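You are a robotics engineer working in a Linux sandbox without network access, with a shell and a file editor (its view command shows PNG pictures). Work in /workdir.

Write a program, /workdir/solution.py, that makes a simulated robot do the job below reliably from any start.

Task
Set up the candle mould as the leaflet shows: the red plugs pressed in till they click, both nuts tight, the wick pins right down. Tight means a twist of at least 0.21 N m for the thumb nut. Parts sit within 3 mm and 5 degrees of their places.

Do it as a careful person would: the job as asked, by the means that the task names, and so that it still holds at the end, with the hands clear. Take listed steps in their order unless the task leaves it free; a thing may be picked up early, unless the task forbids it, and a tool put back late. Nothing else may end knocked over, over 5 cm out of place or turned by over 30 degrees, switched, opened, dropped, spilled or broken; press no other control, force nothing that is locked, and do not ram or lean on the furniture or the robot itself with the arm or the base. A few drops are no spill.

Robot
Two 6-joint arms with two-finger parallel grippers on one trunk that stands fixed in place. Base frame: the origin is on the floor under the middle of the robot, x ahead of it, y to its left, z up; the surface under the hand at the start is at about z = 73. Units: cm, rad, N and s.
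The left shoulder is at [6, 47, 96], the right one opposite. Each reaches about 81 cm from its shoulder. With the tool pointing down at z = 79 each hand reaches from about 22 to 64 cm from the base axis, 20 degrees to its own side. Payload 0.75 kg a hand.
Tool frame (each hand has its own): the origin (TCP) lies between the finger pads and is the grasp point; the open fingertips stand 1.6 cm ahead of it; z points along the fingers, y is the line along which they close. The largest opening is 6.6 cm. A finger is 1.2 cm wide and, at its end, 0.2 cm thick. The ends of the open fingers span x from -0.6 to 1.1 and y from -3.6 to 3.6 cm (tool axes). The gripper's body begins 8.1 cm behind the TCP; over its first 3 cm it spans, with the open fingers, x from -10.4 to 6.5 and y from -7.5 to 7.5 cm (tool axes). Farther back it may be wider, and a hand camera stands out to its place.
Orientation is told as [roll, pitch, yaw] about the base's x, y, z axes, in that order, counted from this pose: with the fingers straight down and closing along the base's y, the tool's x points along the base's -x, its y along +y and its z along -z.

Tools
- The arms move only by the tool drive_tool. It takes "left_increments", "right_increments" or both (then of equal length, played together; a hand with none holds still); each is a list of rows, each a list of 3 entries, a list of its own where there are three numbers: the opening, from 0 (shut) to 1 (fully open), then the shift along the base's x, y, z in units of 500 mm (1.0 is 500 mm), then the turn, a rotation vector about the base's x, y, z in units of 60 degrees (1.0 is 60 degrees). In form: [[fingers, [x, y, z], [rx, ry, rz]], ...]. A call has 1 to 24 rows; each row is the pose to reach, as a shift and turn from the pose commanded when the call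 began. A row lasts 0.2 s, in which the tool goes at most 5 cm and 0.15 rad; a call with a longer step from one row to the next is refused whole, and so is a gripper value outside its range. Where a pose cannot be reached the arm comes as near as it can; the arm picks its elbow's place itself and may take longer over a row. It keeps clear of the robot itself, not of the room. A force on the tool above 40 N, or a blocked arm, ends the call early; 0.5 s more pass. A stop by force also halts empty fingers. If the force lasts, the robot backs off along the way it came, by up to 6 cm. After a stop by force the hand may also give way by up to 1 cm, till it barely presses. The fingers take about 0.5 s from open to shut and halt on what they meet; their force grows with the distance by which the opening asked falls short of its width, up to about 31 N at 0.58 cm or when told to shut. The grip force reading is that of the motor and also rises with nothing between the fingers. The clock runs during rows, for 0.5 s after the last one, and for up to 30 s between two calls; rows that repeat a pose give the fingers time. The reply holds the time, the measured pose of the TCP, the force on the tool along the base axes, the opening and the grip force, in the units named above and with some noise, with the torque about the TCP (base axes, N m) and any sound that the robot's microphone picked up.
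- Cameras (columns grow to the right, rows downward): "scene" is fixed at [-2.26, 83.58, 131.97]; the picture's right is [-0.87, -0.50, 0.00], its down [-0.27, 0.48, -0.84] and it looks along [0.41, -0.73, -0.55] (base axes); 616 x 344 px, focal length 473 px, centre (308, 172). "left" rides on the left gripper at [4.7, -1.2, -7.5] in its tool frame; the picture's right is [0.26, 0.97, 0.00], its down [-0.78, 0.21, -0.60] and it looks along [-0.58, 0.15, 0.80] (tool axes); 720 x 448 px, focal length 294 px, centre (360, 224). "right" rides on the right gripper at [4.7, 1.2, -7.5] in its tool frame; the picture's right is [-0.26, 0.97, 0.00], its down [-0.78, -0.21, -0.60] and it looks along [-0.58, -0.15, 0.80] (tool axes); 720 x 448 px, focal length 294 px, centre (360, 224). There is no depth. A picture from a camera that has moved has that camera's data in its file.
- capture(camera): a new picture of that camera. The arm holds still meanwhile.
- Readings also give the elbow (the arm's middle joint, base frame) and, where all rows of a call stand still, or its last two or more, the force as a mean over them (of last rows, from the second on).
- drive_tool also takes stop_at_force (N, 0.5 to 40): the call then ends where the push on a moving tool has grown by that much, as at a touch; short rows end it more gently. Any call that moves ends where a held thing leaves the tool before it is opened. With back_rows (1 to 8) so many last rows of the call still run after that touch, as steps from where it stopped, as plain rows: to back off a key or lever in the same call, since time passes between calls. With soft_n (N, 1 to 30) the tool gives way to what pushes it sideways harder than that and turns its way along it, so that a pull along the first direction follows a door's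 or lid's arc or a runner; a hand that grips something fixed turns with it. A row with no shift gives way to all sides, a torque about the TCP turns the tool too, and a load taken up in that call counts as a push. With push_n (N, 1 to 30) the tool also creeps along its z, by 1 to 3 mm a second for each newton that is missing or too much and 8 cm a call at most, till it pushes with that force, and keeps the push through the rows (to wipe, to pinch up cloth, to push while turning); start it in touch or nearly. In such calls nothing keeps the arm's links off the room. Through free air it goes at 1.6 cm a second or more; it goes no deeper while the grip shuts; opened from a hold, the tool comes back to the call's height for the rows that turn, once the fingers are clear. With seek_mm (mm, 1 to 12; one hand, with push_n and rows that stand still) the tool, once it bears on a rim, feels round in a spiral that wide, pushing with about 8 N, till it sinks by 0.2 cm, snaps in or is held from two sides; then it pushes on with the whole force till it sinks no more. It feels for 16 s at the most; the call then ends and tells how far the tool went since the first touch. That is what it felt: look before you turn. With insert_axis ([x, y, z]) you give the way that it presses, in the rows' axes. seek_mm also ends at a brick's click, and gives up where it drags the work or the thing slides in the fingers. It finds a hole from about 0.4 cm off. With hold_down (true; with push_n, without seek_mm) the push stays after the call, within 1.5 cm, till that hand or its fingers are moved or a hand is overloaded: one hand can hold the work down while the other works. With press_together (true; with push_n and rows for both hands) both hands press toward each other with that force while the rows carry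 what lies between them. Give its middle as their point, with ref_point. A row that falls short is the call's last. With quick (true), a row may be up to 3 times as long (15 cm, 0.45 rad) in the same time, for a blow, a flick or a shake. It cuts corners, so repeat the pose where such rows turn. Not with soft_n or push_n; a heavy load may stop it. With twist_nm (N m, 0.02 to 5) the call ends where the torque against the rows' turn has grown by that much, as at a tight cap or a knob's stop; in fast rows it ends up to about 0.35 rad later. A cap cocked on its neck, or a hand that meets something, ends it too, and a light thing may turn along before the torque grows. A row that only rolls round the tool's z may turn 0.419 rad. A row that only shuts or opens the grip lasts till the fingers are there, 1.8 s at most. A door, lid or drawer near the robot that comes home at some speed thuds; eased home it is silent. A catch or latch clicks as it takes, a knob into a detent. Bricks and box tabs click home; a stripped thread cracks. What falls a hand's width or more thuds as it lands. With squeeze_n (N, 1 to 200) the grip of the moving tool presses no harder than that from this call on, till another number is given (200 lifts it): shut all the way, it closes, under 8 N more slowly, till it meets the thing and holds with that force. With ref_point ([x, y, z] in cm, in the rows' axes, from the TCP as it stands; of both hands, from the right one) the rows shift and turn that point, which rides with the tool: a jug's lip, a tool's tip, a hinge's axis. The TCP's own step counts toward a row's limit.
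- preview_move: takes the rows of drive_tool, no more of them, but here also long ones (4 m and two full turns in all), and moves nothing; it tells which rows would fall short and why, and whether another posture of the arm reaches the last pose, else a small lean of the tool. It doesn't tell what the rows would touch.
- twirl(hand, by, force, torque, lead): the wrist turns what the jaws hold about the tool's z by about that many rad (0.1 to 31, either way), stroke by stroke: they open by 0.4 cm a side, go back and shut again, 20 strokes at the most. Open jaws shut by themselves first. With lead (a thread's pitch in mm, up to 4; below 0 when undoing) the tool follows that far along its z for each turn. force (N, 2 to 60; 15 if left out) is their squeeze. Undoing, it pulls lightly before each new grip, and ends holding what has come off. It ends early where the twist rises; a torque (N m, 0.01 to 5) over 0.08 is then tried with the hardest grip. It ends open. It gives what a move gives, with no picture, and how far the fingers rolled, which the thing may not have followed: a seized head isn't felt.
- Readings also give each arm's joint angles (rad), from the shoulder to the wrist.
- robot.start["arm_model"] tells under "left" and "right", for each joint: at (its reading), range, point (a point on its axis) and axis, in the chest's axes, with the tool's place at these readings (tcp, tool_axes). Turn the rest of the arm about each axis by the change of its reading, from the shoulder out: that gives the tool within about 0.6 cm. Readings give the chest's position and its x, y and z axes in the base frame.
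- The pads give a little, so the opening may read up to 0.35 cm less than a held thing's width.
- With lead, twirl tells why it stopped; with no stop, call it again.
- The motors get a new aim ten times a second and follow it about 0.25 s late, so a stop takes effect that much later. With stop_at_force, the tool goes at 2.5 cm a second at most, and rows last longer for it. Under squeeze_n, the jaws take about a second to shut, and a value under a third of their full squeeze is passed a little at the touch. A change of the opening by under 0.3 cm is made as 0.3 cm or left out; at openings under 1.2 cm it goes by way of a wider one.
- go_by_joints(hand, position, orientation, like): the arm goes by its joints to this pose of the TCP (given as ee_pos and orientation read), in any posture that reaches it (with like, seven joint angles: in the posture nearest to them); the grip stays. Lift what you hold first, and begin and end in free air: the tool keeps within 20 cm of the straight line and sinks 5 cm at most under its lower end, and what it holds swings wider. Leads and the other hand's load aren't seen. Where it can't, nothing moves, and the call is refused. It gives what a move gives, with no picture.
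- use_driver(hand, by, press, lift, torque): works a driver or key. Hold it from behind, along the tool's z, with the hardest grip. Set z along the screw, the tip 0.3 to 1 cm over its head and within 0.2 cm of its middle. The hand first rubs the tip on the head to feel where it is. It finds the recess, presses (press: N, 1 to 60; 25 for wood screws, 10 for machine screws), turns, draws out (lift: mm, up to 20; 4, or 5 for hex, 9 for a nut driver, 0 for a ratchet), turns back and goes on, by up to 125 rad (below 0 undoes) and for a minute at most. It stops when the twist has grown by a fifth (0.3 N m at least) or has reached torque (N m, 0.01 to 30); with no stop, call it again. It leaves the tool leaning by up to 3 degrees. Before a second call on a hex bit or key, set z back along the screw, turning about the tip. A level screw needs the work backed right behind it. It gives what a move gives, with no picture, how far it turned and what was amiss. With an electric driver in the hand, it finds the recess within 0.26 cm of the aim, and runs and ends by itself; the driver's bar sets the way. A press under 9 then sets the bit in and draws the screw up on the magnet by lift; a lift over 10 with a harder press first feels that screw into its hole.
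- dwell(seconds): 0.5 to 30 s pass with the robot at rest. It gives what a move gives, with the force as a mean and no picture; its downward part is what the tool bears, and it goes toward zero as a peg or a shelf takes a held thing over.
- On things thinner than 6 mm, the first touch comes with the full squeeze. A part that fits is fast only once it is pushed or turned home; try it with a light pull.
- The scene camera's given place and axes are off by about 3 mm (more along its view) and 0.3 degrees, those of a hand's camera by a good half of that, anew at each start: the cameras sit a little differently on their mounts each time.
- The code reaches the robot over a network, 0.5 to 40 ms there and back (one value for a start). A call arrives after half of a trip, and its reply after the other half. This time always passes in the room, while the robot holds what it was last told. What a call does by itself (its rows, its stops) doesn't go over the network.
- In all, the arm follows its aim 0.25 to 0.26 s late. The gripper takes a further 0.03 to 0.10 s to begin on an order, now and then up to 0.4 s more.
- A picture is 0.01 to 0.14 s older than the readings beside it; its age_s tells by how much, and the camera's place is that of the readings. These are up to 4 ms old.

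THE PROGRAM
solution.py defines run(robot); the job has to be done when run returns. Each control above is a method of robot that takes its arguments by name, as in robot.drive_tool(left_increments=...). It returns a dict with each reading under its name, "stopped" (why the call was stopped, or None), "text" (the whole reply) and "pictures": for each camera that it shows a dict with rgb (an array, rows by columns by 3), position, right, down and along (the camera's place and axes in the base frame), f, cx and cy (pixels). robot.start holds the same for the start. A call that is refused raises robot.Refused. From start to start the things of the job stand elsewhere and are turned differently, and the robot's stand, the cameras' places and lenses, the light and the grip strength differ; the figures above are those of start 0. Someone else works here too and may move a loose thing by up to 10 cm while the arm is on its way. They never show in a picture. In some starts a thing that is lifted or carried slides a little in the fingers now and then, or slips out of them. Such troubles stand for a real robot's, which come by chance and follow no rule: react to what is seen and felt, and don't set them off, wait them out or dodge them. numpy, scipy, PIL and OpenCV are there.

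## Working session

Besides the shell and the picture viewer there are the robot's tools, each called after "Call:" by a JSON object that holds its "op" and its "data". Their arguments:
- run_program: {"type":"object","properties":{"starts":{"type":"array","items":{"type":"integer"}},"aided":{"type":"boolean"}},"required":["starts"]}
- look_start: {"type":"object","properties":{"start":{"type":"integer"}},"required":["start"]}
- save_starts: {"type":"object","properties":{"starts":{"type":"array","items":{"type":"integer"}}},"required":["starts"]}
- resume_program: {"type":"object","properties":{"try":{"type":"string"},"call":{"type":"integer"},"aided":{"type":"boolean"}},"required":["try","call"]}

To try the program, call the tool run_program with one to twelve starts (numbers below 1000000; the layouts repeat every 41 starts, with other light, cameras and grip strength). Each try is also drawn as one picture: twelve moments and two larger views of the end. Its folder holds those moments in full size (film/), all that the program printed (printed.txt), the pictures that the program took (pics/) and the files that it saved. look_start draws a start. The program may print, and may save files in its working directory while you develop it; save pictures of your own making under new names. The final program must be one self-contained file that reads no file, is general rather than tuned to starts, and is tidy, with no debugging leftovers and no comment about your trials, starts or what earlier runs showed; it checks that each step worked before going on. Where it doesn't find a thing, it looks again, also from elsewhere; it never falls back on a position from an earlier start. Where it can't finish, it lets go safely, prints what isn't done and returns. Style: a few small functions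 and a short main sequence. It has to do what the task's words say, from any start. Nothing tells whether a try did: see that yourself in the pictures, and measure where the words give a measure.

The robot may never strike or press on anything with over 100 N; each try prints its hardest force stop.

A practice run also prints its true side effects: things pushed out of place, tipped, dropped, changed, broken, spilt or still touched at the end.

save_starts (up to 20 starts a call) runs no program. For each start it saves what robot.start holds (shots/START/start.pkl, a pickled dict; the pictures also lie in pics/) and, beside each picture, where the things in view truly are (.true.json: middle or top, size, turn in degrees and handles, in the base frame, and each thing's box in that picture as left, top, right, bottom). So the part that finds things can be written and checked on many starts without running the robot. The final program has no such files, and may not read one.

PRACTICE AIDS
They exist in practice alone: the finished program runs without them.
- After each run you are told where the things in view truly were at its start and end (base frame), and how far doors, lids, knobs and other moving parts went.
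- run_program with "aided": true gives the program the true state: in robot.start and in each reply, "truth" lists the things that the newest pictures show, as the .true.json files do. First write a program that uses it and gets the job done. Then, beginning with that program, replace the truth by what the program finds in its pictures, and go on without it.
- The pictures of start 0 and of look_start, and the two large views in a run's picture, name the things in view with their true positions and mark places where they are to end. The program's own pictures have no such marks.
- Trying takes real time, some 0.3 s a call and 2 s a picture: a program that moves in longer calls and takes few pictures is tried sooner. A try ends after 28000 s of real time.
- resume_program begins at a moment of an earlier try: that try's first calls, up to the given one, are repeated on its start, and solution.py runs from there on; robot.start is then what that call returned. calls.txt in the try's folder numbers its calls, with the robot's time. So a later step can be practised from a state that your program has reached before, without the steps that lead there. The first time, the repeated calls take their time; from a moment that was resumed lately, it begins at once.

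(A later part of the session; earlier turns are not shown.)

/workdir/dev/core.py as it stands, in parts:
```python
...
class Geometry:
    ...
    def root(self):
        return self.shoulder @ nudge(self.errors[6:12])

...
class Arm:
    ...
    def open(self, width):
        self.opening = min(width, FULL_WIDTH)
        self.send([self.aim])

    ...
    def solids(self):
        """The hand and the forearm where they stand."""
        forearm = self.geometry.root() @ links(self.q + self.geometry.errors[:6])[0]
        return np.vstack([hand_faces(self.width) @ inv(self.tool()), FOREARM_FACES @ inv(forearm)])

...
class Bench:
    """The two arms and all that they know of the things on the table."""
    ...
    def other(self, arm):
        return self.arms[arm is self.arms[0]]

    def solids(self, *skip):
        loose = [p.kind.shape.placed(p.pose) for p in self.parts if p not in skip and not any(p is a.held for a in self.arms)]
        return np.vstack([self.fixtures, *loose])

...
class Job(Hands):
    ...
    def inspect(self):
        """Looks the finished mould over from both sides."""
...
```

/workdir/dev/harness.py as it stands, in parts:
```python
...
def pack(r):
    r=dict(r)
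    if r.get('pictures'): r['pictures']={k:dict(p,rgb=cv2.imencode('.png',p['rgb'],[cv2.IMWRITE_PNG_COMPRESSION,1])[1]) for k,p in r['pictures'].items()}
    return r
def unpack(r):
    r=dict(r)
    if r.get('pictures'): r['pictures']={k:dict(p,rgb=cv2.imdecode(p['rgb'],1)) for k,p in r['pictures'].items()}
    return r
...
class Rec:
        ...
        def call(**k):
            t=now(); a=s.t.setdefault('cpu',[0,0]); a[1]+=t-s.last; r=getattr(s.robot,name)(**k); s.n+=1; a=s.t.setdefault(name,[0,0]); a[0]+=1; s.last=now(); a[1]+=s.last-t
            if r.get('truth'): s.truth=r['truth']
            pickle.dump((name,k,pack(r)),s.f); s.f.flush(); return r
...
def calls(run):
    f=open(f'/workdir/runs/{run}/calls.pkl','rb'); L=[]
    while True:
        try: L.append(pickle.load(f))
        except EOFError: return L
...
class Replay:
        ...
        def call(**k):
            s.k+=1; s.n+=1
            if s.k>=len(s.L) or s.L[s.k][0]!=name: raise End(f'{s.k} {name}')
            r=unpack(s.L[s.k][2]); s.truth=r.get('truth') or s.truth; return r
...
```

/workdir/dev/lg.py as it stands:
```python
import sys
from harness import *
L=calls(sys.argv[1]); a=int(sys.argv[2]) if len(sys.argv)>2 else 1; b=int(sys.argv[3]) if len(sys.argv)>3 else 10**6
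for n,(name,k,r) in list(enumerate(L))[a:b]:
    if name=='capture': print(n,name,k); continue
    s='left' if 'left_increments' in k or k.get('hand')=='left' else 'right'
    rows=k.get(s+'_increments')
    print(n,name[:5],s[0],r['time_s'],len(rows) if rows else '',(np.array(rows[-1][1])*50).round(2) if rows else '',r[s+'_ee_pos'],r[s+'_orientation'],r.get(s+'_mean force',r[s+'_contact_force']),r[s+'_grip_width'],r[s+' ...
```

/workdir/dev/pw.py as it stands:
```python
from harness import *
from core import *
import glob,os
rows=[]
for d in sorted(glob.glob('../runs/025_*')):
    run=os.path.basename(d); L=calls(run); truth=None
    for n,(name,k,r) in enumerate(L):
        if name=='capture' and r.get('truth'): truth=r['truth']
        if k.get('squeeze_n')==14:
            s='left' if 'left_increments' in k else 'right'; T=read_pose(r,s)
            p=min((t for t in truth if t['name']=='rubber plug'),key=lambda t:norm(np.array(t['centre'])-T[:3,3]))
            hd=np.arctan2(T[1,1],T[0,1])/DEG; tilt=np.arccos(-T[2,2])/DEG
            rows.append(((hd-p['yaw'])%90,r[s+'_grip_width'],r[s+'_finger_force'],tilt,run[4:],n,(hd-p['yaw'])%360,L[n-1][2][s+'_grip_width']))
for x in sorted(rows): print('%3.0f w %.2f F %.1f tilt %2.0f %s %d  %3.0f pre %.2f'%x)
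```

```bash
cd /workdir/dev; python3 lg.py 025_start6 95 105 | cut -c1-220; python3 pw.py; cat > pic.py <<'E'
import sys
from harness import *
# usage: pic.py out run:call[:x0,y0,x1,y1] ...
out=sys.argv[1]; ims=[]; cache={}
for a in sys.argv[2:]:
    p=a.split(':'); L=cache.get(p[0]) or cache.setdefault(p[0],calls(p[0]))
    n=int(p[1])
    while not L[n][2].get('pictures'): n+=1
    r=unpack(L[n][2]); im=list(r['pictures'].values())[0]['rgb']
    if len(p)>2: x0,y0,x1,y1=map(int,p[2].split(',')); im=im[y0:y1,x0:x1]
    s=640/im.shape[1]; im=cv2.resize(im,None,fx=s,fy=s,interpolation=cv2.INTER_CUBIC)
    cv2.putText(im,f'{p[0]}:{n}',(5,18),0,.6,(255,255,0),2); ims.append(im)
h=max(i.shape[0] for i in ims); ims=[np.pad(i,((0,h-i.shape[0]),(0,640-i.shape[1]),(0,0))) for i in ims]
c=2 if len(ims)<=4 else 3
ims+= [0*ims[0]]*(-len(ims)%c)
cv2.imwrite(f'/workdir/v/{out}.png',np.vstack([np.hstack(ims[i:i+c]) for i in range(0,len(ims),c)])[...,::-1])
E
python3 pic.py a 025_start6:101:270,110,470,270 025_start6:81:270,110,470,270 025_start3:104:250,110,450,270 025_start33:96:250,110,450,270
```

```text
95 capture {'camera': 'right'}
96 drive r 198.6 21 [-17.14  18.71  -0.8 ] [26.05, 5.91, 81.56] [0.066, 0.014, 1.192] [0.2, 0.5, 1.4] 3.57 0.0 {} []
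97 capture {'camera': 'right'}
98 drive r 200.3 5 [-0.01 -0.06 -4.79] [25.92, 5.67, 76.66] [0.066, 0.04, 1.188] [-0.6, -2.7, -0.1] 3.57 0.1 {} []
99 drive r 202.4 8 [-0.27  0.11 -0.7 ] [25.89, 6.06, 76.27] [0.066, 0.028, 1.188] [-0.7, -1.0, 1.7] 3.57 0.1 {} []
100 drive r 203.3 1 [0. 0. 0.] [25.78, 6.11, 76.29] [0.068, 0.026, 1.19] [0.04, -0.22, 3.53] 3.17 11.2 {'squeeze_n': 14} []
101 drive r 204.6 4 [0.02 0.47 3.61] [25.73, 5.98, 78.1] [0.07, 0.028, 1.19] [0.7, 2.8, -0.6] 3.07 11.3 {} []
102 drive r 208.9 18 [ 20.04 -14.31   0.55] [45.64, -7.67, 80.47] [0.066, 0.023, 0.765] [0.4, -0.3, 0.6] 3.0 11.9 {} []
103 capture {'camera': 'right'}
104 drive r 210.4 4 [0.41 0.28 3.82] [45.49, -7.76, 82.31] [0.068, 0.028, 0.766] [-0.5, -0.6, -1.3] 3.0 12.5 {} []
  5 w 2.46 F 11.2 tilt 32 start6 61  185 pre 3.59
  7 w 2.49 F 12.6 tilt 28 start0 161   97 pre 3.63
 15 w 2.52 F 10.6 tilt 19 start28 118  285 pre 3.60
 16 w 2.66 F 9.5 tilt 30 start5 172  286 pre 3.63
 16 w 2.44 F 11.4 tilt 28 start6 81  196 pre 3.59
 16 w 2.91 F 11.5 tilt 40 start5 211   16 pre 3.63
 17 w 2.42 F 11.4 tilt 44 start28 78  287 pre 3.60
 19 w 2.84 F 12.3 tilt 43 start33 98  199 pre 3.60
 19 w 2.56 F 10.7 tilt 29 start28 97  109 pre 3.58
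 26 w 2.99 F 9.1 tilt 21 start34 79   26 pre 3.63
 27 w 3.05 F 12.0 tilt 21 start3 104   27 pre 3.64
 31 w 2.55 F 11.6 tilt 41 start5 192  301 pre 3.61
 33 w 2.62 F 10.0 tilt 21 start34 59  123 pre 3.61
 36 w 2.58 F 10.2 tilt 44 start12 216  126 pre 3.61
 37 w 2.54 F 11.6 tilt 30 start33 78  127 pre 3.56
 44 w 3.17 F 11.2 tilt  4 start6 100  314 pre 3.57
 46 w 2.49 F 11.0 tilt 42 start39 104  136 pre 3.60
 47 w 2.55 F 12.9 tilt 34 start18 151  137 pre 3.60
 51 w 2.43 F 12.3 tilt 41 start5 153  231 pre 3.57
 51 w 2.58 F 10.4 tilt  8 start12 78  141 pre 3.61
 52 w 2.55 F 12.7 tilt 41 start18 132  142 pre 3.62
 53 w 2.55 F 14.1 tilt 33 start18 112   53 pre 3.60
 55 w 3.02 F 10.8 tilt  8 start12 139  145 pre 3.58
 57 w 2.59 F 9.6 tilt 35 start3 80  147 pre 3.62
 57 w 2.58 F 11.1 tilt 35 start12 95  237 pre 3.64
 60 w 2.89 F 10.9 tilt 41 start5 112  240 pre 3.61
 64 w 3.29 F 11.7 tilt  2 start0 132  154 pre 3.57
 64 w 2.44 F 12.3 tilt 35 start12 155  244 pre 3.58
 67 w 3.37 F 12.2 tilt  2 start34 97  157 pre 3.63
 70 w 2.52 F 10.9 tilt 37 start28 140  160 pre 3.59
 71 w 3.00 F 9.1 tilt  2 start12 175  161 pre 3.70
 71 w 3.12 F 14.3 tilt 11 start0 98  161 pre 3.55
 72 w 2.44 F 12.6 tilt 37 start18 93  342 pre 3.57
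 76 w 2.99 F 9.9 tilt 34 start39 122   76 pre 3.60
 76 w 2.55 F 11.7 tilt 11 start34 114  166 pre 3.52
 77 w 2.97 F 10.9 tilt 30 start34 132  167 pre 3.59
 83 w 3.10 F 11.4 tilt 21 start0 76  263 pre 3.59
 86 w 2.46 F 11.7 tilt 28 start12 192  266 pre 3.64
 87 w 2.46 F 12.1 tilt 27 start39 83  177 pre 3.65
 88 w 2.55 F 11.0 tilt 42 start39 60   88 pre 3.60
```

View /workdir/v/a.png

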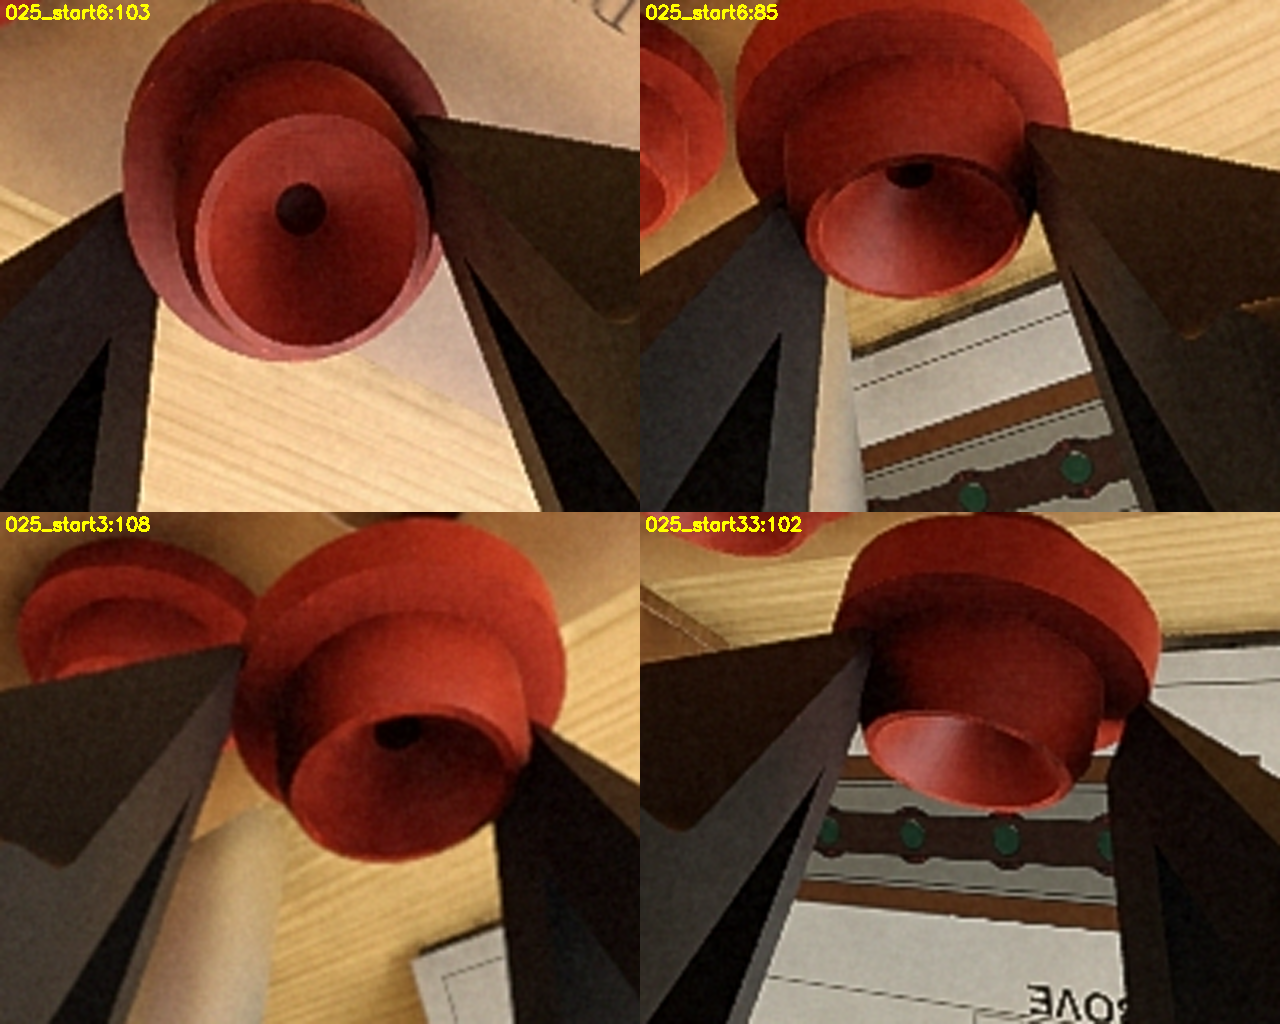

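```bash
cd /workdir/runs; for s in 18 34 28 12 0 5 39; do echo "=== $s"; sed -n '/checkpoint tube/,/checkpoint bar\|checkpoint trouble/p' 025_start$s/log.txt | grep -v "^  found\|rivals\|located\|==" | cut -c1-170 | head -42; done
```

```text
=== 18
  pick pan [-19.4   1.9  -0. ] right tilt 42 -5 hd 0 to [ 0.   0.  11.1] hd 0 cost 1.3 t 497.0 call 242
       settle [0.9]
    width 5.16 31.3 off [0.28 0.1  0.26]
    in hand [0.1 0.4 0.5] [ 0.3 -0.5  0.4] [0.89, 0.9] 102 base [(0.23, 24)] [-0. -0.  0.] 
         true-est [0.1 0.4 0.3] -90.0 0
       settle [3.7, 2.7, 1.4, 1.8, 0.6]
      probe [-0.07  0.05 14.45] [-0.1 -0.2  0.2] [0.5, 0.7, -0.8] 5.16 4
      down [-0.05  0.03 11.25] [ 0.2 -0.2  0.3] [0.7, -0.4, 0.7] 5.16 4
      3 [-0.    0.02 11.14] [ 0.3 -0.3  0.1] [2.4, 0.0, 7.9] 5.16 4
    check pan [-0.   0.3 -0.2] [0.  0.2 0. ] 0.9 0.9 102 error 0.04         true-est [ 0.   1.  -0.3] -90.0 0
  pick bar [ 6.3 17.9  0. ] left tilt 42 -2.5 hd -174 to [ 0.   0.  12.5] hd 180 cost 1.0 t 352.2 call 264
       settle [1.7, 1.7, 0.8]
    width 1.94 30.5 off [ 0.17 -0.05  0.31]
    in hand [0.  0.8 0.4] [ 0.9  0.8 -0.6] [0.52, 0.56] 65 base [(0.15, 6)] [-0.  0.  0.] 
         true-est [-0.1  0.9 -0.7] 90.0 0
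       settle [1.2, 1.0, 1.3, 1.3, 1.9, 2.4]
      probe [ 0.18  0.02 14.84] [0.2 0.4 0.1] [0.4, 0.1, 1.1] 1.94 4
      down [ 0.23 -0.03 13.63] [0.9 0.4 0.1] [-0.6, 4.2, 9.9] 1.94 4
      3 [ 0.24 -0.01 13.58] [0.9 0.5 0.1] [-3.1, 1.9, 9.5] 1.94 4
    check bar [-1.9  0.1 16.9] [ 4.7 -1.   0.6] 0.18 0.39 102 error 2.81         true-est [ 2.   1.  14.7] 91.0 7
    check bar [-2.3 -0.1  1.7] [ 0.7 -0.4  0.8] 0.31 0.29 200 error 0.33         true-est [ 2.   1.  14.7] 91.0 7
Trying again, since a bar is not where it was left.
  shove 1 -1.5977194657209992 [[13.82 -8.15  0.31]
 [13.85 -8.65  0.31]] None
  shove -1 12.646038800082747 [[11.99 22.39  0.31]
 [12.82  8.67  0.31]] None
=== 34
  pick pan [-15.5   2.9  -0. ] left tilt 0 11.9 hd 179 to [ 0.   0.  11.1] hd 0 cost 2.0 t 292.4 call 220
       settle [1.2]
    width 3.48 33.4 off [-0.   -0.13  0.09]
    in hand [ 1.   0.3 -2.3] [-0.5  1.5 -0.1] [0.58, 0.73] 37 base [(0.4, 47)] [-0.  0.  0.] 
         true-est [-1.   2.2  1.8] 90.0 1
       settle [2.1, 1.1, 1.4, 2.1, 0.7]
      probe [-0.05 -0.09 14.59] [-0.2 -0.1 -0. ] [-0.4, -0.3, 0.8] 3.48 4
      down [-0.01 -0.1  11.34] [-0.3 -0.2 -0. ] [0.1, -1.5, 0.0] 3.48 4
      3 [-0.03 -0.09 11.01] [-0.1 -0.3 -0. ] [2.7, -2.0, 1.1] 3.48 4
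    check pan [-0.8  0.5 -0.4] [-0.   0.5 -0.1] 0.99 0.99 60 error 0.06         true-est [-1.   1.  -0.3] 90.0 0
  shove -1 4.255777758452643 [[-6.29 14.01  0.36]
 [-5.99  8.66  0.35]] ('left', 0.5235987755982988, np.float64(-0.08747570810442795))
       settle [0.4]
  pick bar [-5.1 -5.2 -0. ] right tilt 42 -11 hd 3 to [-10.2 -16.7   0. ] hd 0 cost 4.2 t 430.9 call 261
       settle [1.5, 1.1]
    width 1.91 33.0 off [ 0.27 -0.08  0.29]
    in hand [0.6 0.1 0.5] [ 0.1  0.1 -0.2] [0.63, 0.63] 63 base [(0.98, 21)] [ 0. -0. -0.] 
         true-est [-0.6  0.1  0.5] -90.0 0
       settle [0.8]
    check bar [-1.  -0.2 -0.2] [0.  0.1 0.1] 0.71 0.71 134 error 0.02         true-est [-0.7  0.5 -0. ] -90.0 0
  pick bar [-10.2 -16.7   0. ] right tilt 42 0 hd 0 to [ 0.   0.  12.5] hd 0 cost 0.5 t 550.6 call 279
       settle [1.9, 1.1]
    width 1.87 33.3 off [ 0.29 -0.06  0.3 ]
    in hand [ 0.3  0.3 -0.1] [0.2 0.3 0.7] [0.54, 0.57] 50 base [(0.03, 3)] [-0.  0.  0.] 
         true-est [ 0.3  0.7 -0.5] -89.0 0
       settle [1.2, 2.2, 1.3, 2.1, 1.9, 1.5]
      probe [ 0.    0.04 14.53] [ 0.  -0.1  0.3] [0.0, -0.9, 0.6] 1.87 4
      down [ 0.01  0.09 13.33] [0.7 0.  0.1] [-4.1, -5.9, 9.5] 1.87 4
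      3 [ 0.02  0.1  13.33] [0.7 0.  0.1] [-3.5, -6.6, 13.6] 1.87 4
    check bar [-0.8 -0.  -9.2] [ 0.8 -1.1  0.1] 0.13 0.24 72 error 1.12         true-est [0.  1.  7.7] -90.0 0
    check bar [  0.1  -0.1 -14.4] [-0.   0.2 -0. ] 0.19 0.27 117 error 1.45         true-est [0.  1.  7.7] -90.0 0
Trying again, since a bar is not where it was left.
  shove 1 4.913699454992534 [[  3.82 -14.71   0.3 ]
 [  3.81  -8.7    0.3 ]] None
  shove -1 6.086317920667787 [[ 3.78 15.89  0.3 ]
 [ 3.79  8.7   0.3 ]] None
=== 28
  pick pan [-16.8 -11.4  -0. ] right tilt 35 0 hd -176 to [ 0.   0.  11.1] hd 0 cost 0.3 t 470.0 call 227
       settle [0.6]
    width 5.15 33.0 off [ 0.18 -0.06  0.21]
    in hand [0.4 0.3 0. ] [-0.2 -0.1 -0.2] [0.99, 0.97] 79 base [(0.29, 24)] [0. 0. 0.] 
         true-est [0.1 0.6 0.6] 90.0 0
       settle [3.5, 2.8, 1.7, 2.2, 1.0]
      probe [ 0.04  0.03 14.45] [-0.2  0.1 -0.3] [0.9, 1.0, 0.1] 5.15 4
      down [ 0.01 -0.01 11.16] [-0.1  0.1 -0.5] [0.3, 0.2, 0.7] 5.15 4
      3 [ 0.07  0.05 11.09] [ 0.1 -0.1 -0.4] [0.4, 0.7, 9.1] 5.15 4
    check pan [ 0.3  0.7 -0.4] [ 0.1  0.2 -0.2] 0.96 0.98 82 error 0.07         true-est [ 0.   1.  -0.3] 90.0 0
  pick bar [-8.5 -2.7  0. ] right tilt 35 -11 hd 5 to [-15.7  -0.8   0. ] hd 0 cost 4.2 t 516.5 call 249
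Trying again, since a bar is not where it was.
  pick bar [-12.1   3.3   0. ] left tilt 42 0 hd -176 to [ 0.   0.  12.5] hd 180 cost 0.5 t 374.8 call 259
       settle [0.7]
    width 1.88 33.4 off [ 0.25 -0.08  0.27]
    in hand [-0.2  0.1  0.3] [ 0.2  0.2 -0.1] [0.83, 0.62] 58 base [(0.08, 6)] [-0.  0.  0.] 
         true-est [ 0.6  0.5 -0.7] -90.0 1
       settle [2.0, 1.3, 0.8]
      probe [ 0.03 -0.1  14.48] [ 0.  -0.2 -0.3] [0.3, 0.6, 0.2] 1.88 4
      down [ 0.02 -0.13 13.35] [ 0.5 -0.2 -0.5] [-2.2, 5.7, 8.7] 1.88 4
      3 [ 0.04 -0.14 13.34] [ 0.9 -0.1 -0.3] [-3.9, 5.3, 13.5] 1.88 4
    check bar [-0.7 -0.2  9.1] [-0.4  0.1 -0.1] 0.49 0.68 85 error 0.99         true-est [ 1.  -1.   7.7] -90.0 0
    check bar [-0.7  0.9  8.7] [-0.1 -0.  -0.1] 0.29 0.66 195 error 0.89         true-est [ 1.  -1.   7.7] -90.0 0
  tamp [ 0.08  4.91 14.61] ('left', 0.3490658503988659)
       settle [0.7]
    check bar [-0.2  0.4 -0.1] [ 0.2 -0.  -0. ] 0.31 0.36 58 error 0.04         true-est [ 0.   0.  -0.3] -90.0 0
    check bar [-0.6  0.4  0. ] [ 0.1 -0.2 -0. ] 0.51 0.51 162 error 0.02         true-est [ 0.   0.  -0.3] -90.0 0
=== 12
  pick pan [-18.5  -8.3  -0. ] right tilt 28 -2.5 hd -174 to [ 0.   0.  11.1] hd 0 cost 0.9 t 640.3 call 324
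       settle [1.3]
    width 5.15 32.3 off [0.01 0.01 0.24]
    in hand [0.6 0.7 0. ] [-0.1 -0.4  0.1] [0.94, 0.94] 91 base [(0.28, 33)] [-0. -0.  0.] 
         true-est [ 0.3 -0.3  0.9] 90.0 1
       settle [2.3, 1.4, 1.7, 1.8, 1.8, 3.1]
      probe [-0.07 -0.04 14.4 ] [-0.   0.2 -0.1] [-0.9, -0.9, -0.7] 5.15 4
      down [ 0.03 -0.05 11.25] [-0.  -0.1 -0.1] [0.7, 0.7, -0.4] 5.15 4
      3 [ 0.04 -0.03 11.09] [ 0.2 -0.2 -0.1] [-3.1, -2.1, 2.6] 5.15 4
    check pan [ 0.3 -0.4 -0.9] [ 0.1  0.1 -0.2] 0.96 0.96 96 error 0.13         true-est [ 0.  -1.  -0.3] 90.0 0
  pick bar [-10.8   3.3   0. ] right tilt 42 0 hd 0 to [ 0.   0.  12.5] hd 0 cost 2.3 t 691.0 call 347
       settle [1.8, 0.9]
    width 1.88 32.7 off [0.11 0.12 0.28]
    in hand [ 0.2 -0.1  0.1] [-0.  -0.4 -0.2] [0.61, 0.61] 51 base [(0.18, 3)] [ 0. -0.  0.] 
         true-est [ 0.2  0.2 -0.6] -90.0 1
       settle [1.9, 1.3, 0.9, 1.9, 1.3, 1.3]
      probe [ 0.02 -0.01 14.55] [ 0.1 -0.1 -0.1] [0.2, 0.3, 0.2] 1.88 4
      down [ 0.01 -0.01 12.61] [-0.  -0.2 -0.1] [0.0, -0.3, 0.9] 1.88 4
      3 [ 0.03 -0.   12.53] [ 0.2 -0.2 -0.1] [0.5, -1.2, 6.5] 1.88 4
    check bar [ 0.1 -0.1  0.2] [ 0.1 -0.2 -0.1] 0.5 0.54 76 error 0.05         true-est [ 0.   0.  -0.3] -90.0 0
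    check bar [0.1 0.3 0.1] [ 0.  -0.1 -0.1] 0.46 0.47 181 error 0.02         true-est [ 0.   0.  -0.3] -90.0 0
=== 0
  pick pan [-18.7   1.   -0. ] left tilt 10 0 hd -7 to [ 0.   0.  11.1] hd 180 cost 0.1 t 410.4 call 271
       settle [1.4]
    width 5.17 30.9 off [-0.11 -0.04  0.1 ]
    in hand [-0.3 -0.3 -0. ] [-0.1  0.   0.1] [0.92, 0.9] 77 base [(0.34, 40)] [-0. -0.  0.] 
         true-est [0.2 0.6 0.1] 90.0 0
       settle [2.3, 2.2, 1.1, 0.5]
      probe [ 0.11 -0.01 14.69] [0.3 0.2 0.1] [-0.1, 0.1, -0.7] 5.17 4
      down [ 0.07 -0.02 11.63] [0.5 0.  0. ] [0.1, 0.0, 2.7] 5.17 4
      3 [ 0.08  0.04 11.15] [0.3 0.2 0.1] [0.4, -1.7, 2.4] 5.17 4
    check pan [-0.6 -0.3 -0.7] [-0.1 -0.1  0.1] 1.0 1.0 80 error 0.09         true-est [ 1.   0.  -0.3] 90.0 0
  pick bar [-12.   -3.8   0. ] left tilt 10 0 hd 0 to [ 0.   0.  12.5] hd 180 cost 0.1 t 576.6 call 294
       settle [1.8, 0.5]
    width 1.88 31.3 off [0.06 0.08 0.12]
    in hand [-0.4  0.1  0. ] [-0.   0.3  0.1] [0.87, 0.87] 54 base [(0.05, 8)] [0. 0. 0.] 
         true-est [-0.1  0.3  0.1] 90.0 0
       settle [1.3, 1.4, 2.0, 1.6, 0.6]
      probe [ 0.05  0.   14.55] [-0.1  0.1  0.2] [0.5, -0.1, 0.1] 1.88 4
      down [ 0.06  0.02 12.76] [0.2 0.3 0.1] [1.1, -1.2, 1.3] 1.88 4
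      3 [ 0.02  0.04 12.5 ] [0.2 0.3 0.1] [-1.6, 0.4, 4.8] 1.88 4
    check bar [ 0.1 -0.3 -0.4] [ 0.1 -0.   0.1] 0.68 0.68 74 error 0.06         true-est [ 0.   1.  -0.3] 90.0 0
=== 5
  pick pan [-16.1  -0.    0. ] left tilt 35 0 hd 179 to [ 0.   0.  11.1] hd 180 cost 0.6 t 561.8 call 339
       settle [1.3]
    width 5.15 33.8 off [ 0.34 -0.03  0.19]
    in hand [-0.2  0.4  0.4] [ 0.4 -0.3  0. ] [0.89, 0.9] 79 base [(0.27, 23)] [-0.  0.  0.] 
         true-est [-0.3  0.4  0. ] -90.0 0
       settle [2.8, 1.2, 2.0, 1.5, 1.3, 0.3]
      probe [-0.07  0.11 14.23] [-0.3 -0.2  0.1] [-2.7, 1.7, -0.9] 5.15 4
      down [ 0.06  0.   11.24] [-0.2 -0.   0.1] [-0.7, -0.9, -0.5] 5.15 4
      3 [ 0.07 -0.01 11.1 ] [ 0.  -0.   0.2] [0.2, 0.9, 6.8] 5.15 4
    check pan [-0.6  0.2 -0.5] [-0.2 -0.1  0.4] 0.98 0.96 81 error 0.11         true-est [ 1.   0.  -0.3] -90.0 0
  pick bar [-10.  -0.   0.] right tilt 42 -11 hd 0 to [-15.8   0.3   0. ] hd 0 cost 4.3 t 705.4 call 362
       settle [0.7]
    width 1.92 32.8 off [0.27 0.16 0.32]
    in hand [0.7 0.5 0.3] [ 0.  -0.2 -0.2] [0.75, 0.72] 83 base [(1.0, 2)] [ 0. -0.  0.] 
         true-est [-0.1 -0.1 -0. ] -91.0 1
       settle [1.4]
    check bar [-0.1  1.   0.6] [-0.   0.  -0.1] 0.77 0.77 134 error 0.07         true-est [ 1.   0.9 -0. ] -90.0 0
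  pick bar [-15.8   0.3   0. ] left tilt 35 0 hd 180 to [ 0.   0.  12.5] hd 180 cost 0.6 t 750.8 call 379
       settle [0.9]
    width 1.88 32.9 off [0.27 0.01 0.16]
    in hand [-0.3  0.3  0.7] [0.3 0.2 0.3] [0.86, 0.86] 57 base [(0.1, 6)] [-0.  0.  0.] 
         true-est [ 0.2  0.7 -0.5] -90.0 0
       settle [1.4, 1.4, 0.6]
      probe [ 0.01 -0.02 14.49] [ 0.2 -0.   0.1] [0.5, -0.2, 0.6] 1.88 4
      down [ 0.04 -0.05 12.73] [ 0.3 -0.   0.2] [0.4, -0.7, 0.0] 1.88 4
      3 [ 0.06  0.   12.52] [ 0.3 -0.1 -0.1] [-2.2, 1.7, 6.4] 1.88 4
    check bar [ 0.1  0.1 -0.1] [-0.   0.1 -0. ] 0.6 0.61 75 error 0.02         true-est [ 0.   0.  -0.3] -90.0 0
    check bar [ 0.2 -1.   0.4] [-0.1 -0.1  0. ] 0.61 0.62 190 error 0.07         true-est [ 0.   0.  -0.3] -90.0 0
=== 39
  pick pan [-16.2  -0.1  -0. ] right tilt 20 0 hd 176 to [ 0.   0.  11.1] hd 0 cost 0.1 t 439.4 call 215
       settle [1.1]
    width 5.16 33.0 off [-0.02  0.07  0.16]
    in hand [0.4 0.3 0.3] [-0.4 -0.3 -0.2] [0.88, 0.9] 77 base [(0.41, 34)] [-0.  0.  0.] 
         true-est [0.3 0.5 0.2] 90.0 0
       settle [2.7, 1.8, 1.2, 1.8, 0.5]
      probe [ 0.08 -0.   14.53] [ 0.1 -0.2 -0.4] [-0.6, -0.1, 0.5] 5.16 4
      down [ 0.01 -0.01 11.16] [ 0.1 -0.2 -0.1] [0.4, 1.5, 1.5] 5.16 4
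      3 [-0.04 -0.04 11.13] [ 0.  -0.1 -0.1] [-0.5, -1.4, 3.7] 5.16 4
    check pan [-0.4 -0.  -0.1] [-0.1  0.   0. ] 0.86 0.86 80 error 0.04         true-est [ 0.   0.  -0.3] 90.0 0
  shove 1 4.865786762079901 [[ -5.17 -14.66   0.33]
 [ -5.1   -8.7    0.33]] ('right', 0.5235987755982988, np.float64(-0.02271703496034172))
       settle [1.6]
  pick bar [-4.7  5.1  0. ] left tilt 35 -11 hd -180 to [-14.    1.1   0. ] hd 180 cost 4.3 t 302.0 call 253
       settle [1.2]
    width 1.91 33.3 off [ 0.16 -0.02  0.15]
    in hand [-0.1  0.1  0.6] [ 0.1  0.  -0.1] [1.0, 1.0] 66 base [(0.88, 8)] [0. 0. 0.] 
         true-est [-0.6  0.1 -0.3] -90.0 1
       settle [1.1]
    check bar [-0.5  0.5  0.3] [0.  0.2 0. ] 0.9 0.9 134 error 0.03         true-est [ 0.4 -0.1 -0. ] -90.0 0
  pick bar [-14.    1.1   0. ] right tilt 10 0 hd 180 to [ 0.   0.  12.5] hd 0 cost 0.0 t 530.0 call 269
       settle [3.4, 1.2]
    width 1.88 32.9 off [0.09 0.01 0.14]
    in hand [ 0.4  0.9 -0.1] [-0.4 -0.1 -0. ] [0.55, 0.55] 69 base [(0.11, 8)] [-0.  0. -0.] 
         true-est [-0.1 -0.9  0.6] 90.0 1
       settle [2.7, 0.6]
      probe [-0.01  0.03 14.44] [-0.   0.2 -0.1] [-0.3, -0.7, -1.1] 1.88 4
      down [ 0.02  0.06 12.77] [-0.1  0.1  0.1] [0.0, -0.2, 0.7] 1.88 4
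      3 [ 0.    0.07 12.48] [ 0.   0.1 -0. ] [1.0, 0.6, 5.6] 1.88 4
    check bar [-0.1 -0.1  0.3] [-0.   0.1 -0.1] 0.6 0.63 73 error 0.05         true-est [ 0.   0.  -0.3] 90.0 0
```

```bash
cd /workdir/dev; cat draw.py; for s in 12 34 18; do python3 lg.py 025_start$s | grep capture | awk '{print $1}' | tr '\n' ' ' | cut -c1-700; echo; done; grep -n "checkpoint" ../runs/025_start12/log.txt | cut -c1-60; tail -22 ../runs/025_start12/log.txt | cut -c1-150
```

```text
from plan import *
def draw(j,b,i,S=5):
    im=np.full((72*S,100*S,3),255,np.uint8)
    def P(p): return np.stack([(50-p[:,1])*S,(36-p[:,0])*S],1).astype(np.int32)
    def poly(pts,c): cv2.polylines(im,[cv2.convexHull(P(pts))],True,c,1)
    for s in BASE.solids: poly(s,(0,0,0))
    poly(apply(flat(8,-24.5),BLOCK.solids[0]),(0,100,0)); poly(apply(flat(*LEAF[str(i)][:2],0,LEAF[str(i)][2]),BOARD),(150,150,150))
    cv2.line(im,(0,int((36+b[0]-18)*S)),(100*S,int((36+b[0]-18)*S)),(200,0,200))
    C={PLUGS:(0,0,255),TUBES:(120,120,120),PANS:(255,100,0),BARS:(0,60,120),NUTS:(0,180,220),PINS:(0,180,0)}
    for p in j.parts: poly(apply(p.pose,np.vstack(p.kind.shape.solids)),C[p.kind])
    cv2.putText(im,'%d %s'%(i,b),(5,20),0,.6,(0,0,0)); cv2.rectangle(im,(0,0),(im.shape[1]-1,im.shape[0]-1),(0,0,0)); return im
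if __name__=='__main__':
    ims=[draw(*world(i),i) for i in eval(sys.argv[1])]
    while len(ims)%3: ims.append(ims[0]*0)
    cv2.imwrite('../v/lay.png',np.vstack([np.hstack(ims[k:k+3]) for k in range(0,len(ims),3)]))
7 9 11 13 15 17 19 21 23 25 27 29 32 34 36 38 40 42 44 46 48 50 52 54 58 65 71 75 81 87 91 98 107 112 119 132 136 142 148 152 159 168 172 178 184 188 195 208 213 221 229 234 241 247 250 252 259 268 271 278 286 289 296 304 307 315 324 327 334 347 349 356 369 371 373 379 390 394 400 408 478 614 621 633 647 658 673 686 699 711 726 739 752 763 776 789 803 816 833 845 859 864 871 872 880 883 891 892 902 905 912 913 921 924 931 932 941 944 947 

6 8 10 12 14 16 18 20 22 24 26 28 31 33 35 37 39 41 43 45 47 49 51 53 56 63 73 76 83 91 94 104 106 108 110 118 127 129 136 144 148 155 164 167 175 185 187 193 201 204 211 220 225 233 245 257 259 261 265 273 279 281 289 302 304 308 310 312 

6 8 10 12 14 16 18 20 22 24 26 28 31 33 35 37 39 41 43 45 47 49 51 53 56 62 68 72 79 85 89 96 105 109 116 125 129 136 145 148 155 164 169 177 185 187 193 204 206 213 221 224 231 242 245 252 264 269 277 290 292 296 298 300 

20:== checkpoint explored call 55 t 91.9 {'cpu': (0, 7), 'go
109:== checkpoint plug call 229 t 459.1 {'cpu': (0, 122), 'g
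164:== checkpoint tube call 324 t 640.3 {'cpu': (0, 133), 'g
177:== checkpoint pan call 347 t 691.0 {'cpu': (0, 135), 'go
191:== checkpoint bar call 371 t 735.4 {'cpu': (0, 137), 'go
214:== checkpoint nut call 408 t 801.0 {'cpu': (0, 138), 'go
253:== checkpoint down call 624 t 1343.8 {'cpu': (0, 142), '
297:== checkpoint tight call 862 t 1879.2 {'cpu': (0, 147), 
342:== checkpoint pin call 941 t 2031.4 {'cpu': (0, 152), 'g
353:== checkpoint trouble call 947 t 2046.4 {'cpu': (0, 152)
       settle [1.5]
    width 1.23 32.6 off [ 0.09 -0.12  0.23]
    in hand [ 2.  -1.  -0.1] [-0.4 -1.  -0. ] [0.76, 0.74] 72 base [(1.0, 9), (0.64, 11)] [-0. -0.  0.] 
         true-est [0.1 0.6 0.1] -34.0 1
       settle [1.7, 0.7]
      probe [-0.02 -0.05 12.98] [-0.1  0.2 -0.1] [3.9, 2.2, 0.7] 1.23 4
      down [0.06 0.18 2.61] [-0.  -0.4  0. ] [-0.3, -0.7, 2.5] 1.23 4
      5 [0.06 0.16 2.61] [-0.  -0.3  0.3] [-3.7, -1.4, 9.5] 1.23 4
    check pin [ 0.3 -0.   0. ] [ 0.   2.1 -0. ] 0.75 0.97 8 error 0.03         true-est [ 0.  1. -0.] -33.0 0
== checkpoint pin call 941 t 2031.4 {'cpu': (0, 152), 'go_by_joints': (8, 21), 'drive_tool': (816, 3376), 'capture': (117, 136)}
    check plug [1.5 1.7 1.1] [-0.2  0.3  0. ] 0.65 0.61 51 error 0.12         true-est [0. 0. 0.] -164.0 0
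    check plug [0.8 1.6 0.9] [-0.1  0.2  0. ] 0.82 0.71 17 error 0.1         true-est [0. 0. 0.] 173.0 0
    check plug [ 1.6 -1.2  1. ] [0.1 0.2 0. ] 0.8 0.6 10 error 0.11         true-est [0. 0. 0.] -124.0 0
    check plug [-0.   0.2  0.9] [-0.1  0.1 -0. ] 0.71 0.62 14 error 0.1         true-est [0. 0. 0.] -36.0 0
    check tube [ 0.  -0.4  0. ] [ 0.1 -0.1 -0. ] 0.95 0.95 21 error 0.0         true-est [ 0.   0.  -0.8] 2.0 0
    check tube [0.5 0.6 0. ] [ 0.   0.1 -0. ] 0.94 0.94 17 error 0.0         true-est [ 0.   0.  -0.8] -49.0 0
    check tube [-0.4  1.   0. ] [-0.1  0.1 -0. ] 0.91 0.91 22 error 0.0         true-est [-1.   0.  -0.8] -66.0 0
    check tube [-0.1  0.3  0. ] [-0.1 -0.2 -0. ] 0.95 0.99 22 error 0.01         true-est [ 0.   0.  -0.8] -25.0 0
    check pan [-0.2 -1.  -0.4] [-0.3 -0.   0.2] 0.84 0.76 109 error 0.12         true-est [ 0.  -1.  -0.3] 90.0 0
    check bar [  0.   -0.1 -13.2] [-0.1  3.9 -0. ] 0.47 0.6 62 error 1.42         true-est [ 0.   1.  -0.3] -90.0 0
== checkpoint trouble call 947 t 2046.4 {'cpu': (0, 152), 'go_by_joints': (8, 21), 'drive_tool': (820, 3394), 'capture': (119, 138)}
Not done: a bar does not sit right. Still to be put in place: nothing.
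```

```bash
cd /workdir/dev; python3 pic.py a 025_start12:356:100,0,620,330 025_start12:369:100,0,620,330 025_start12:371:100,0,620,330 025_start34:302:100,0,620,330 025_start34:304:100,0,620,330 025_start18:292:100,0,620,330
```

```text
(no output)
```

View /workdir/v/a.png

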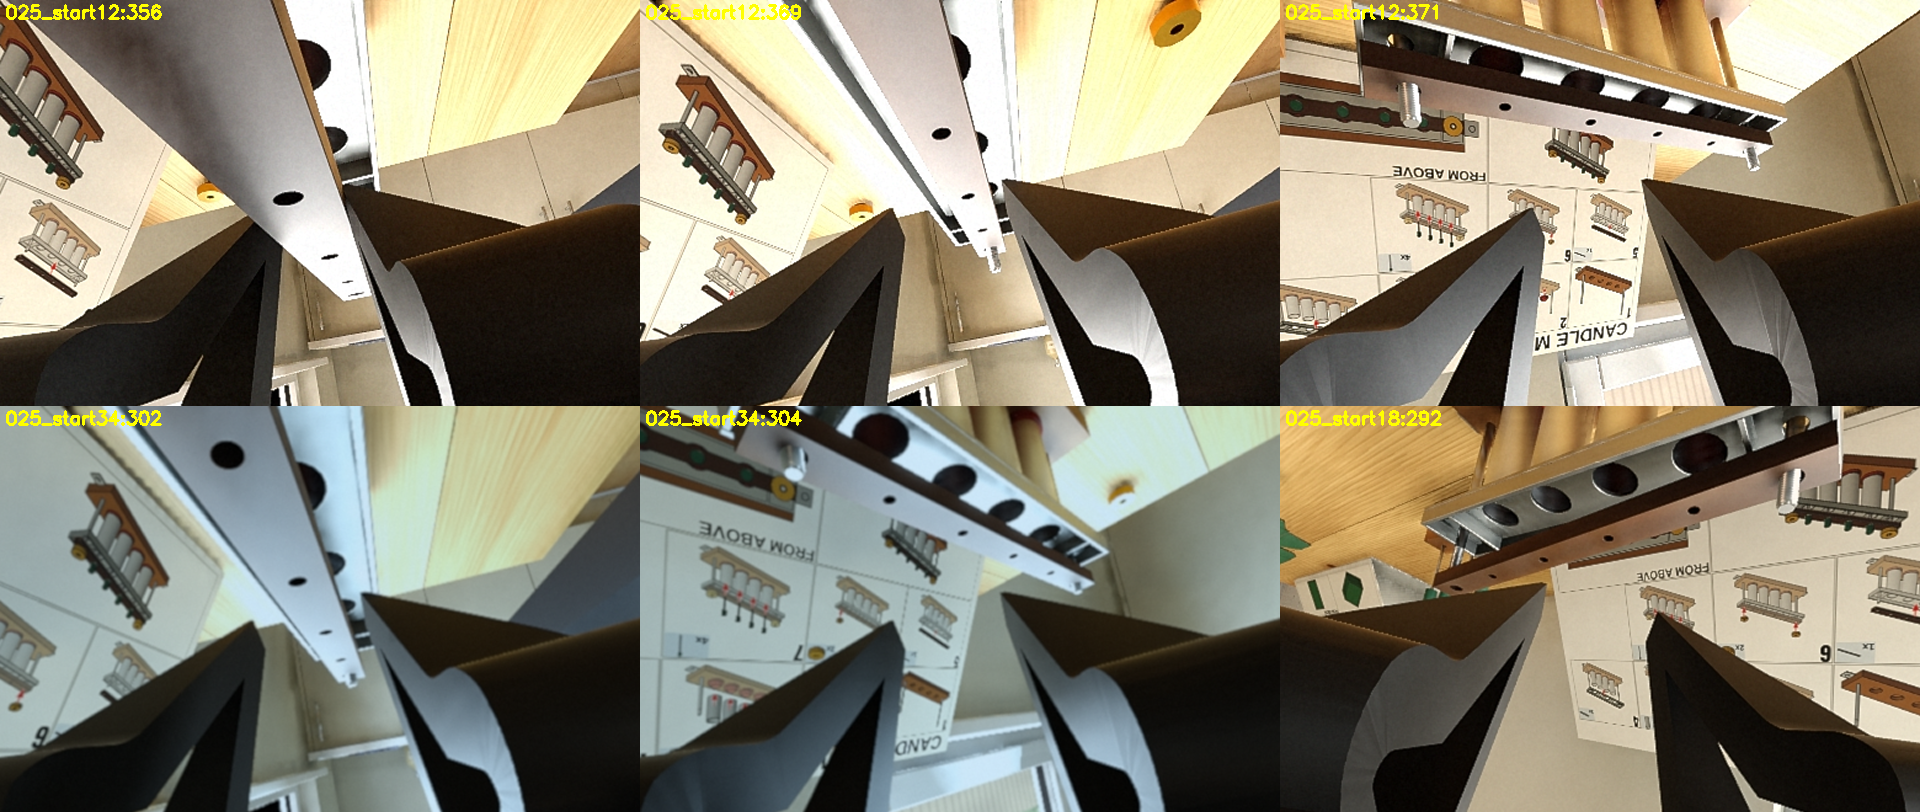

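```bash
cd /workdir/dev; mkdir -p vs; cat > mkviews.py <<'E'
import os,sys
for v in ('OMP_NUM_THREADS','OPENBLAS_NUM_THREADS'): os.environ[v]='1'
import importlib; core=importlib.import_module(sys.argv[1]); sys.modules['core']=core
from harness import *
import io,contextlib,inspect
cv2.setNumThreads(1)
class R(Replay):
    def checkpoint(s,*a): pass
    def tell(s,*a): pass
    def nut(s,j,arm,nut,hold,tag,truth=False):
        if truth and s.truth: s.capture(camera=arm.side)
for run in sys.argv[2:]:
    core.RANDOM=np.random.default_rng(0); out=[]; r=R(run); r.truth=r.start.get('truth'); old=core.Bench.look
    def look(j,arm):
        v=old(j,arm); a=j.arms[0]; o=(a.mount[:3,3]-a.geometry.root()[:3,3]); o=np.array([round((o[0]-.2)/5)*5+.2,round(o[1]/5)*5,73])
        out.append(dict(n=r.n,side=arm.side,camera=v.camera,screens=v.screens,lens=arm.lens,width=arm.width,why=[f.function for f in inspect.stack()[1:5]],held=arm.held and arm.held.kind.name,grip=arm.grip,
            parts=[(p.kind.name,p.pose,p.home,any(p is a.held for a in j.arms)) for p in j.parts],fixtures=j.fixtures,other=j.other(arm).solids(),origin=o,truth=r.truth,png=r.L[r.k][2]['pictures'][arm.side]))
        return v
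    core.Bench.look=look
    try:
        with contextlib.redirect_stdout(io.StringIO()): core.run(r)
    except End as e: print('end',e)
    core.Bench.look=old
    print(run,r.k,len(r.L),len(out)); pickle.dump(out,open(f'vs/{run}.pkl','wb'))
E
(python3 mkviews.py core_025 025_start0 025_start12 025_start18 025_start28 025_start3 > o1.txt 2>&1 &) ; python3 mkviews.py core_025 025_start33 025_start34 025_start39 025_start5 025_start6; sleep 20; cat o1.txt
```

```text
025_start33 141 142 36
025_start34 314 315 66
025_start39 706 707 85
025_start5 850 851 107
025_start6 111 112 30
025_start0 735 736 69
025_start12 948 949 96
025_start18 302 303 62
025_start28 752 753 95
025_start3 125 126 35
```

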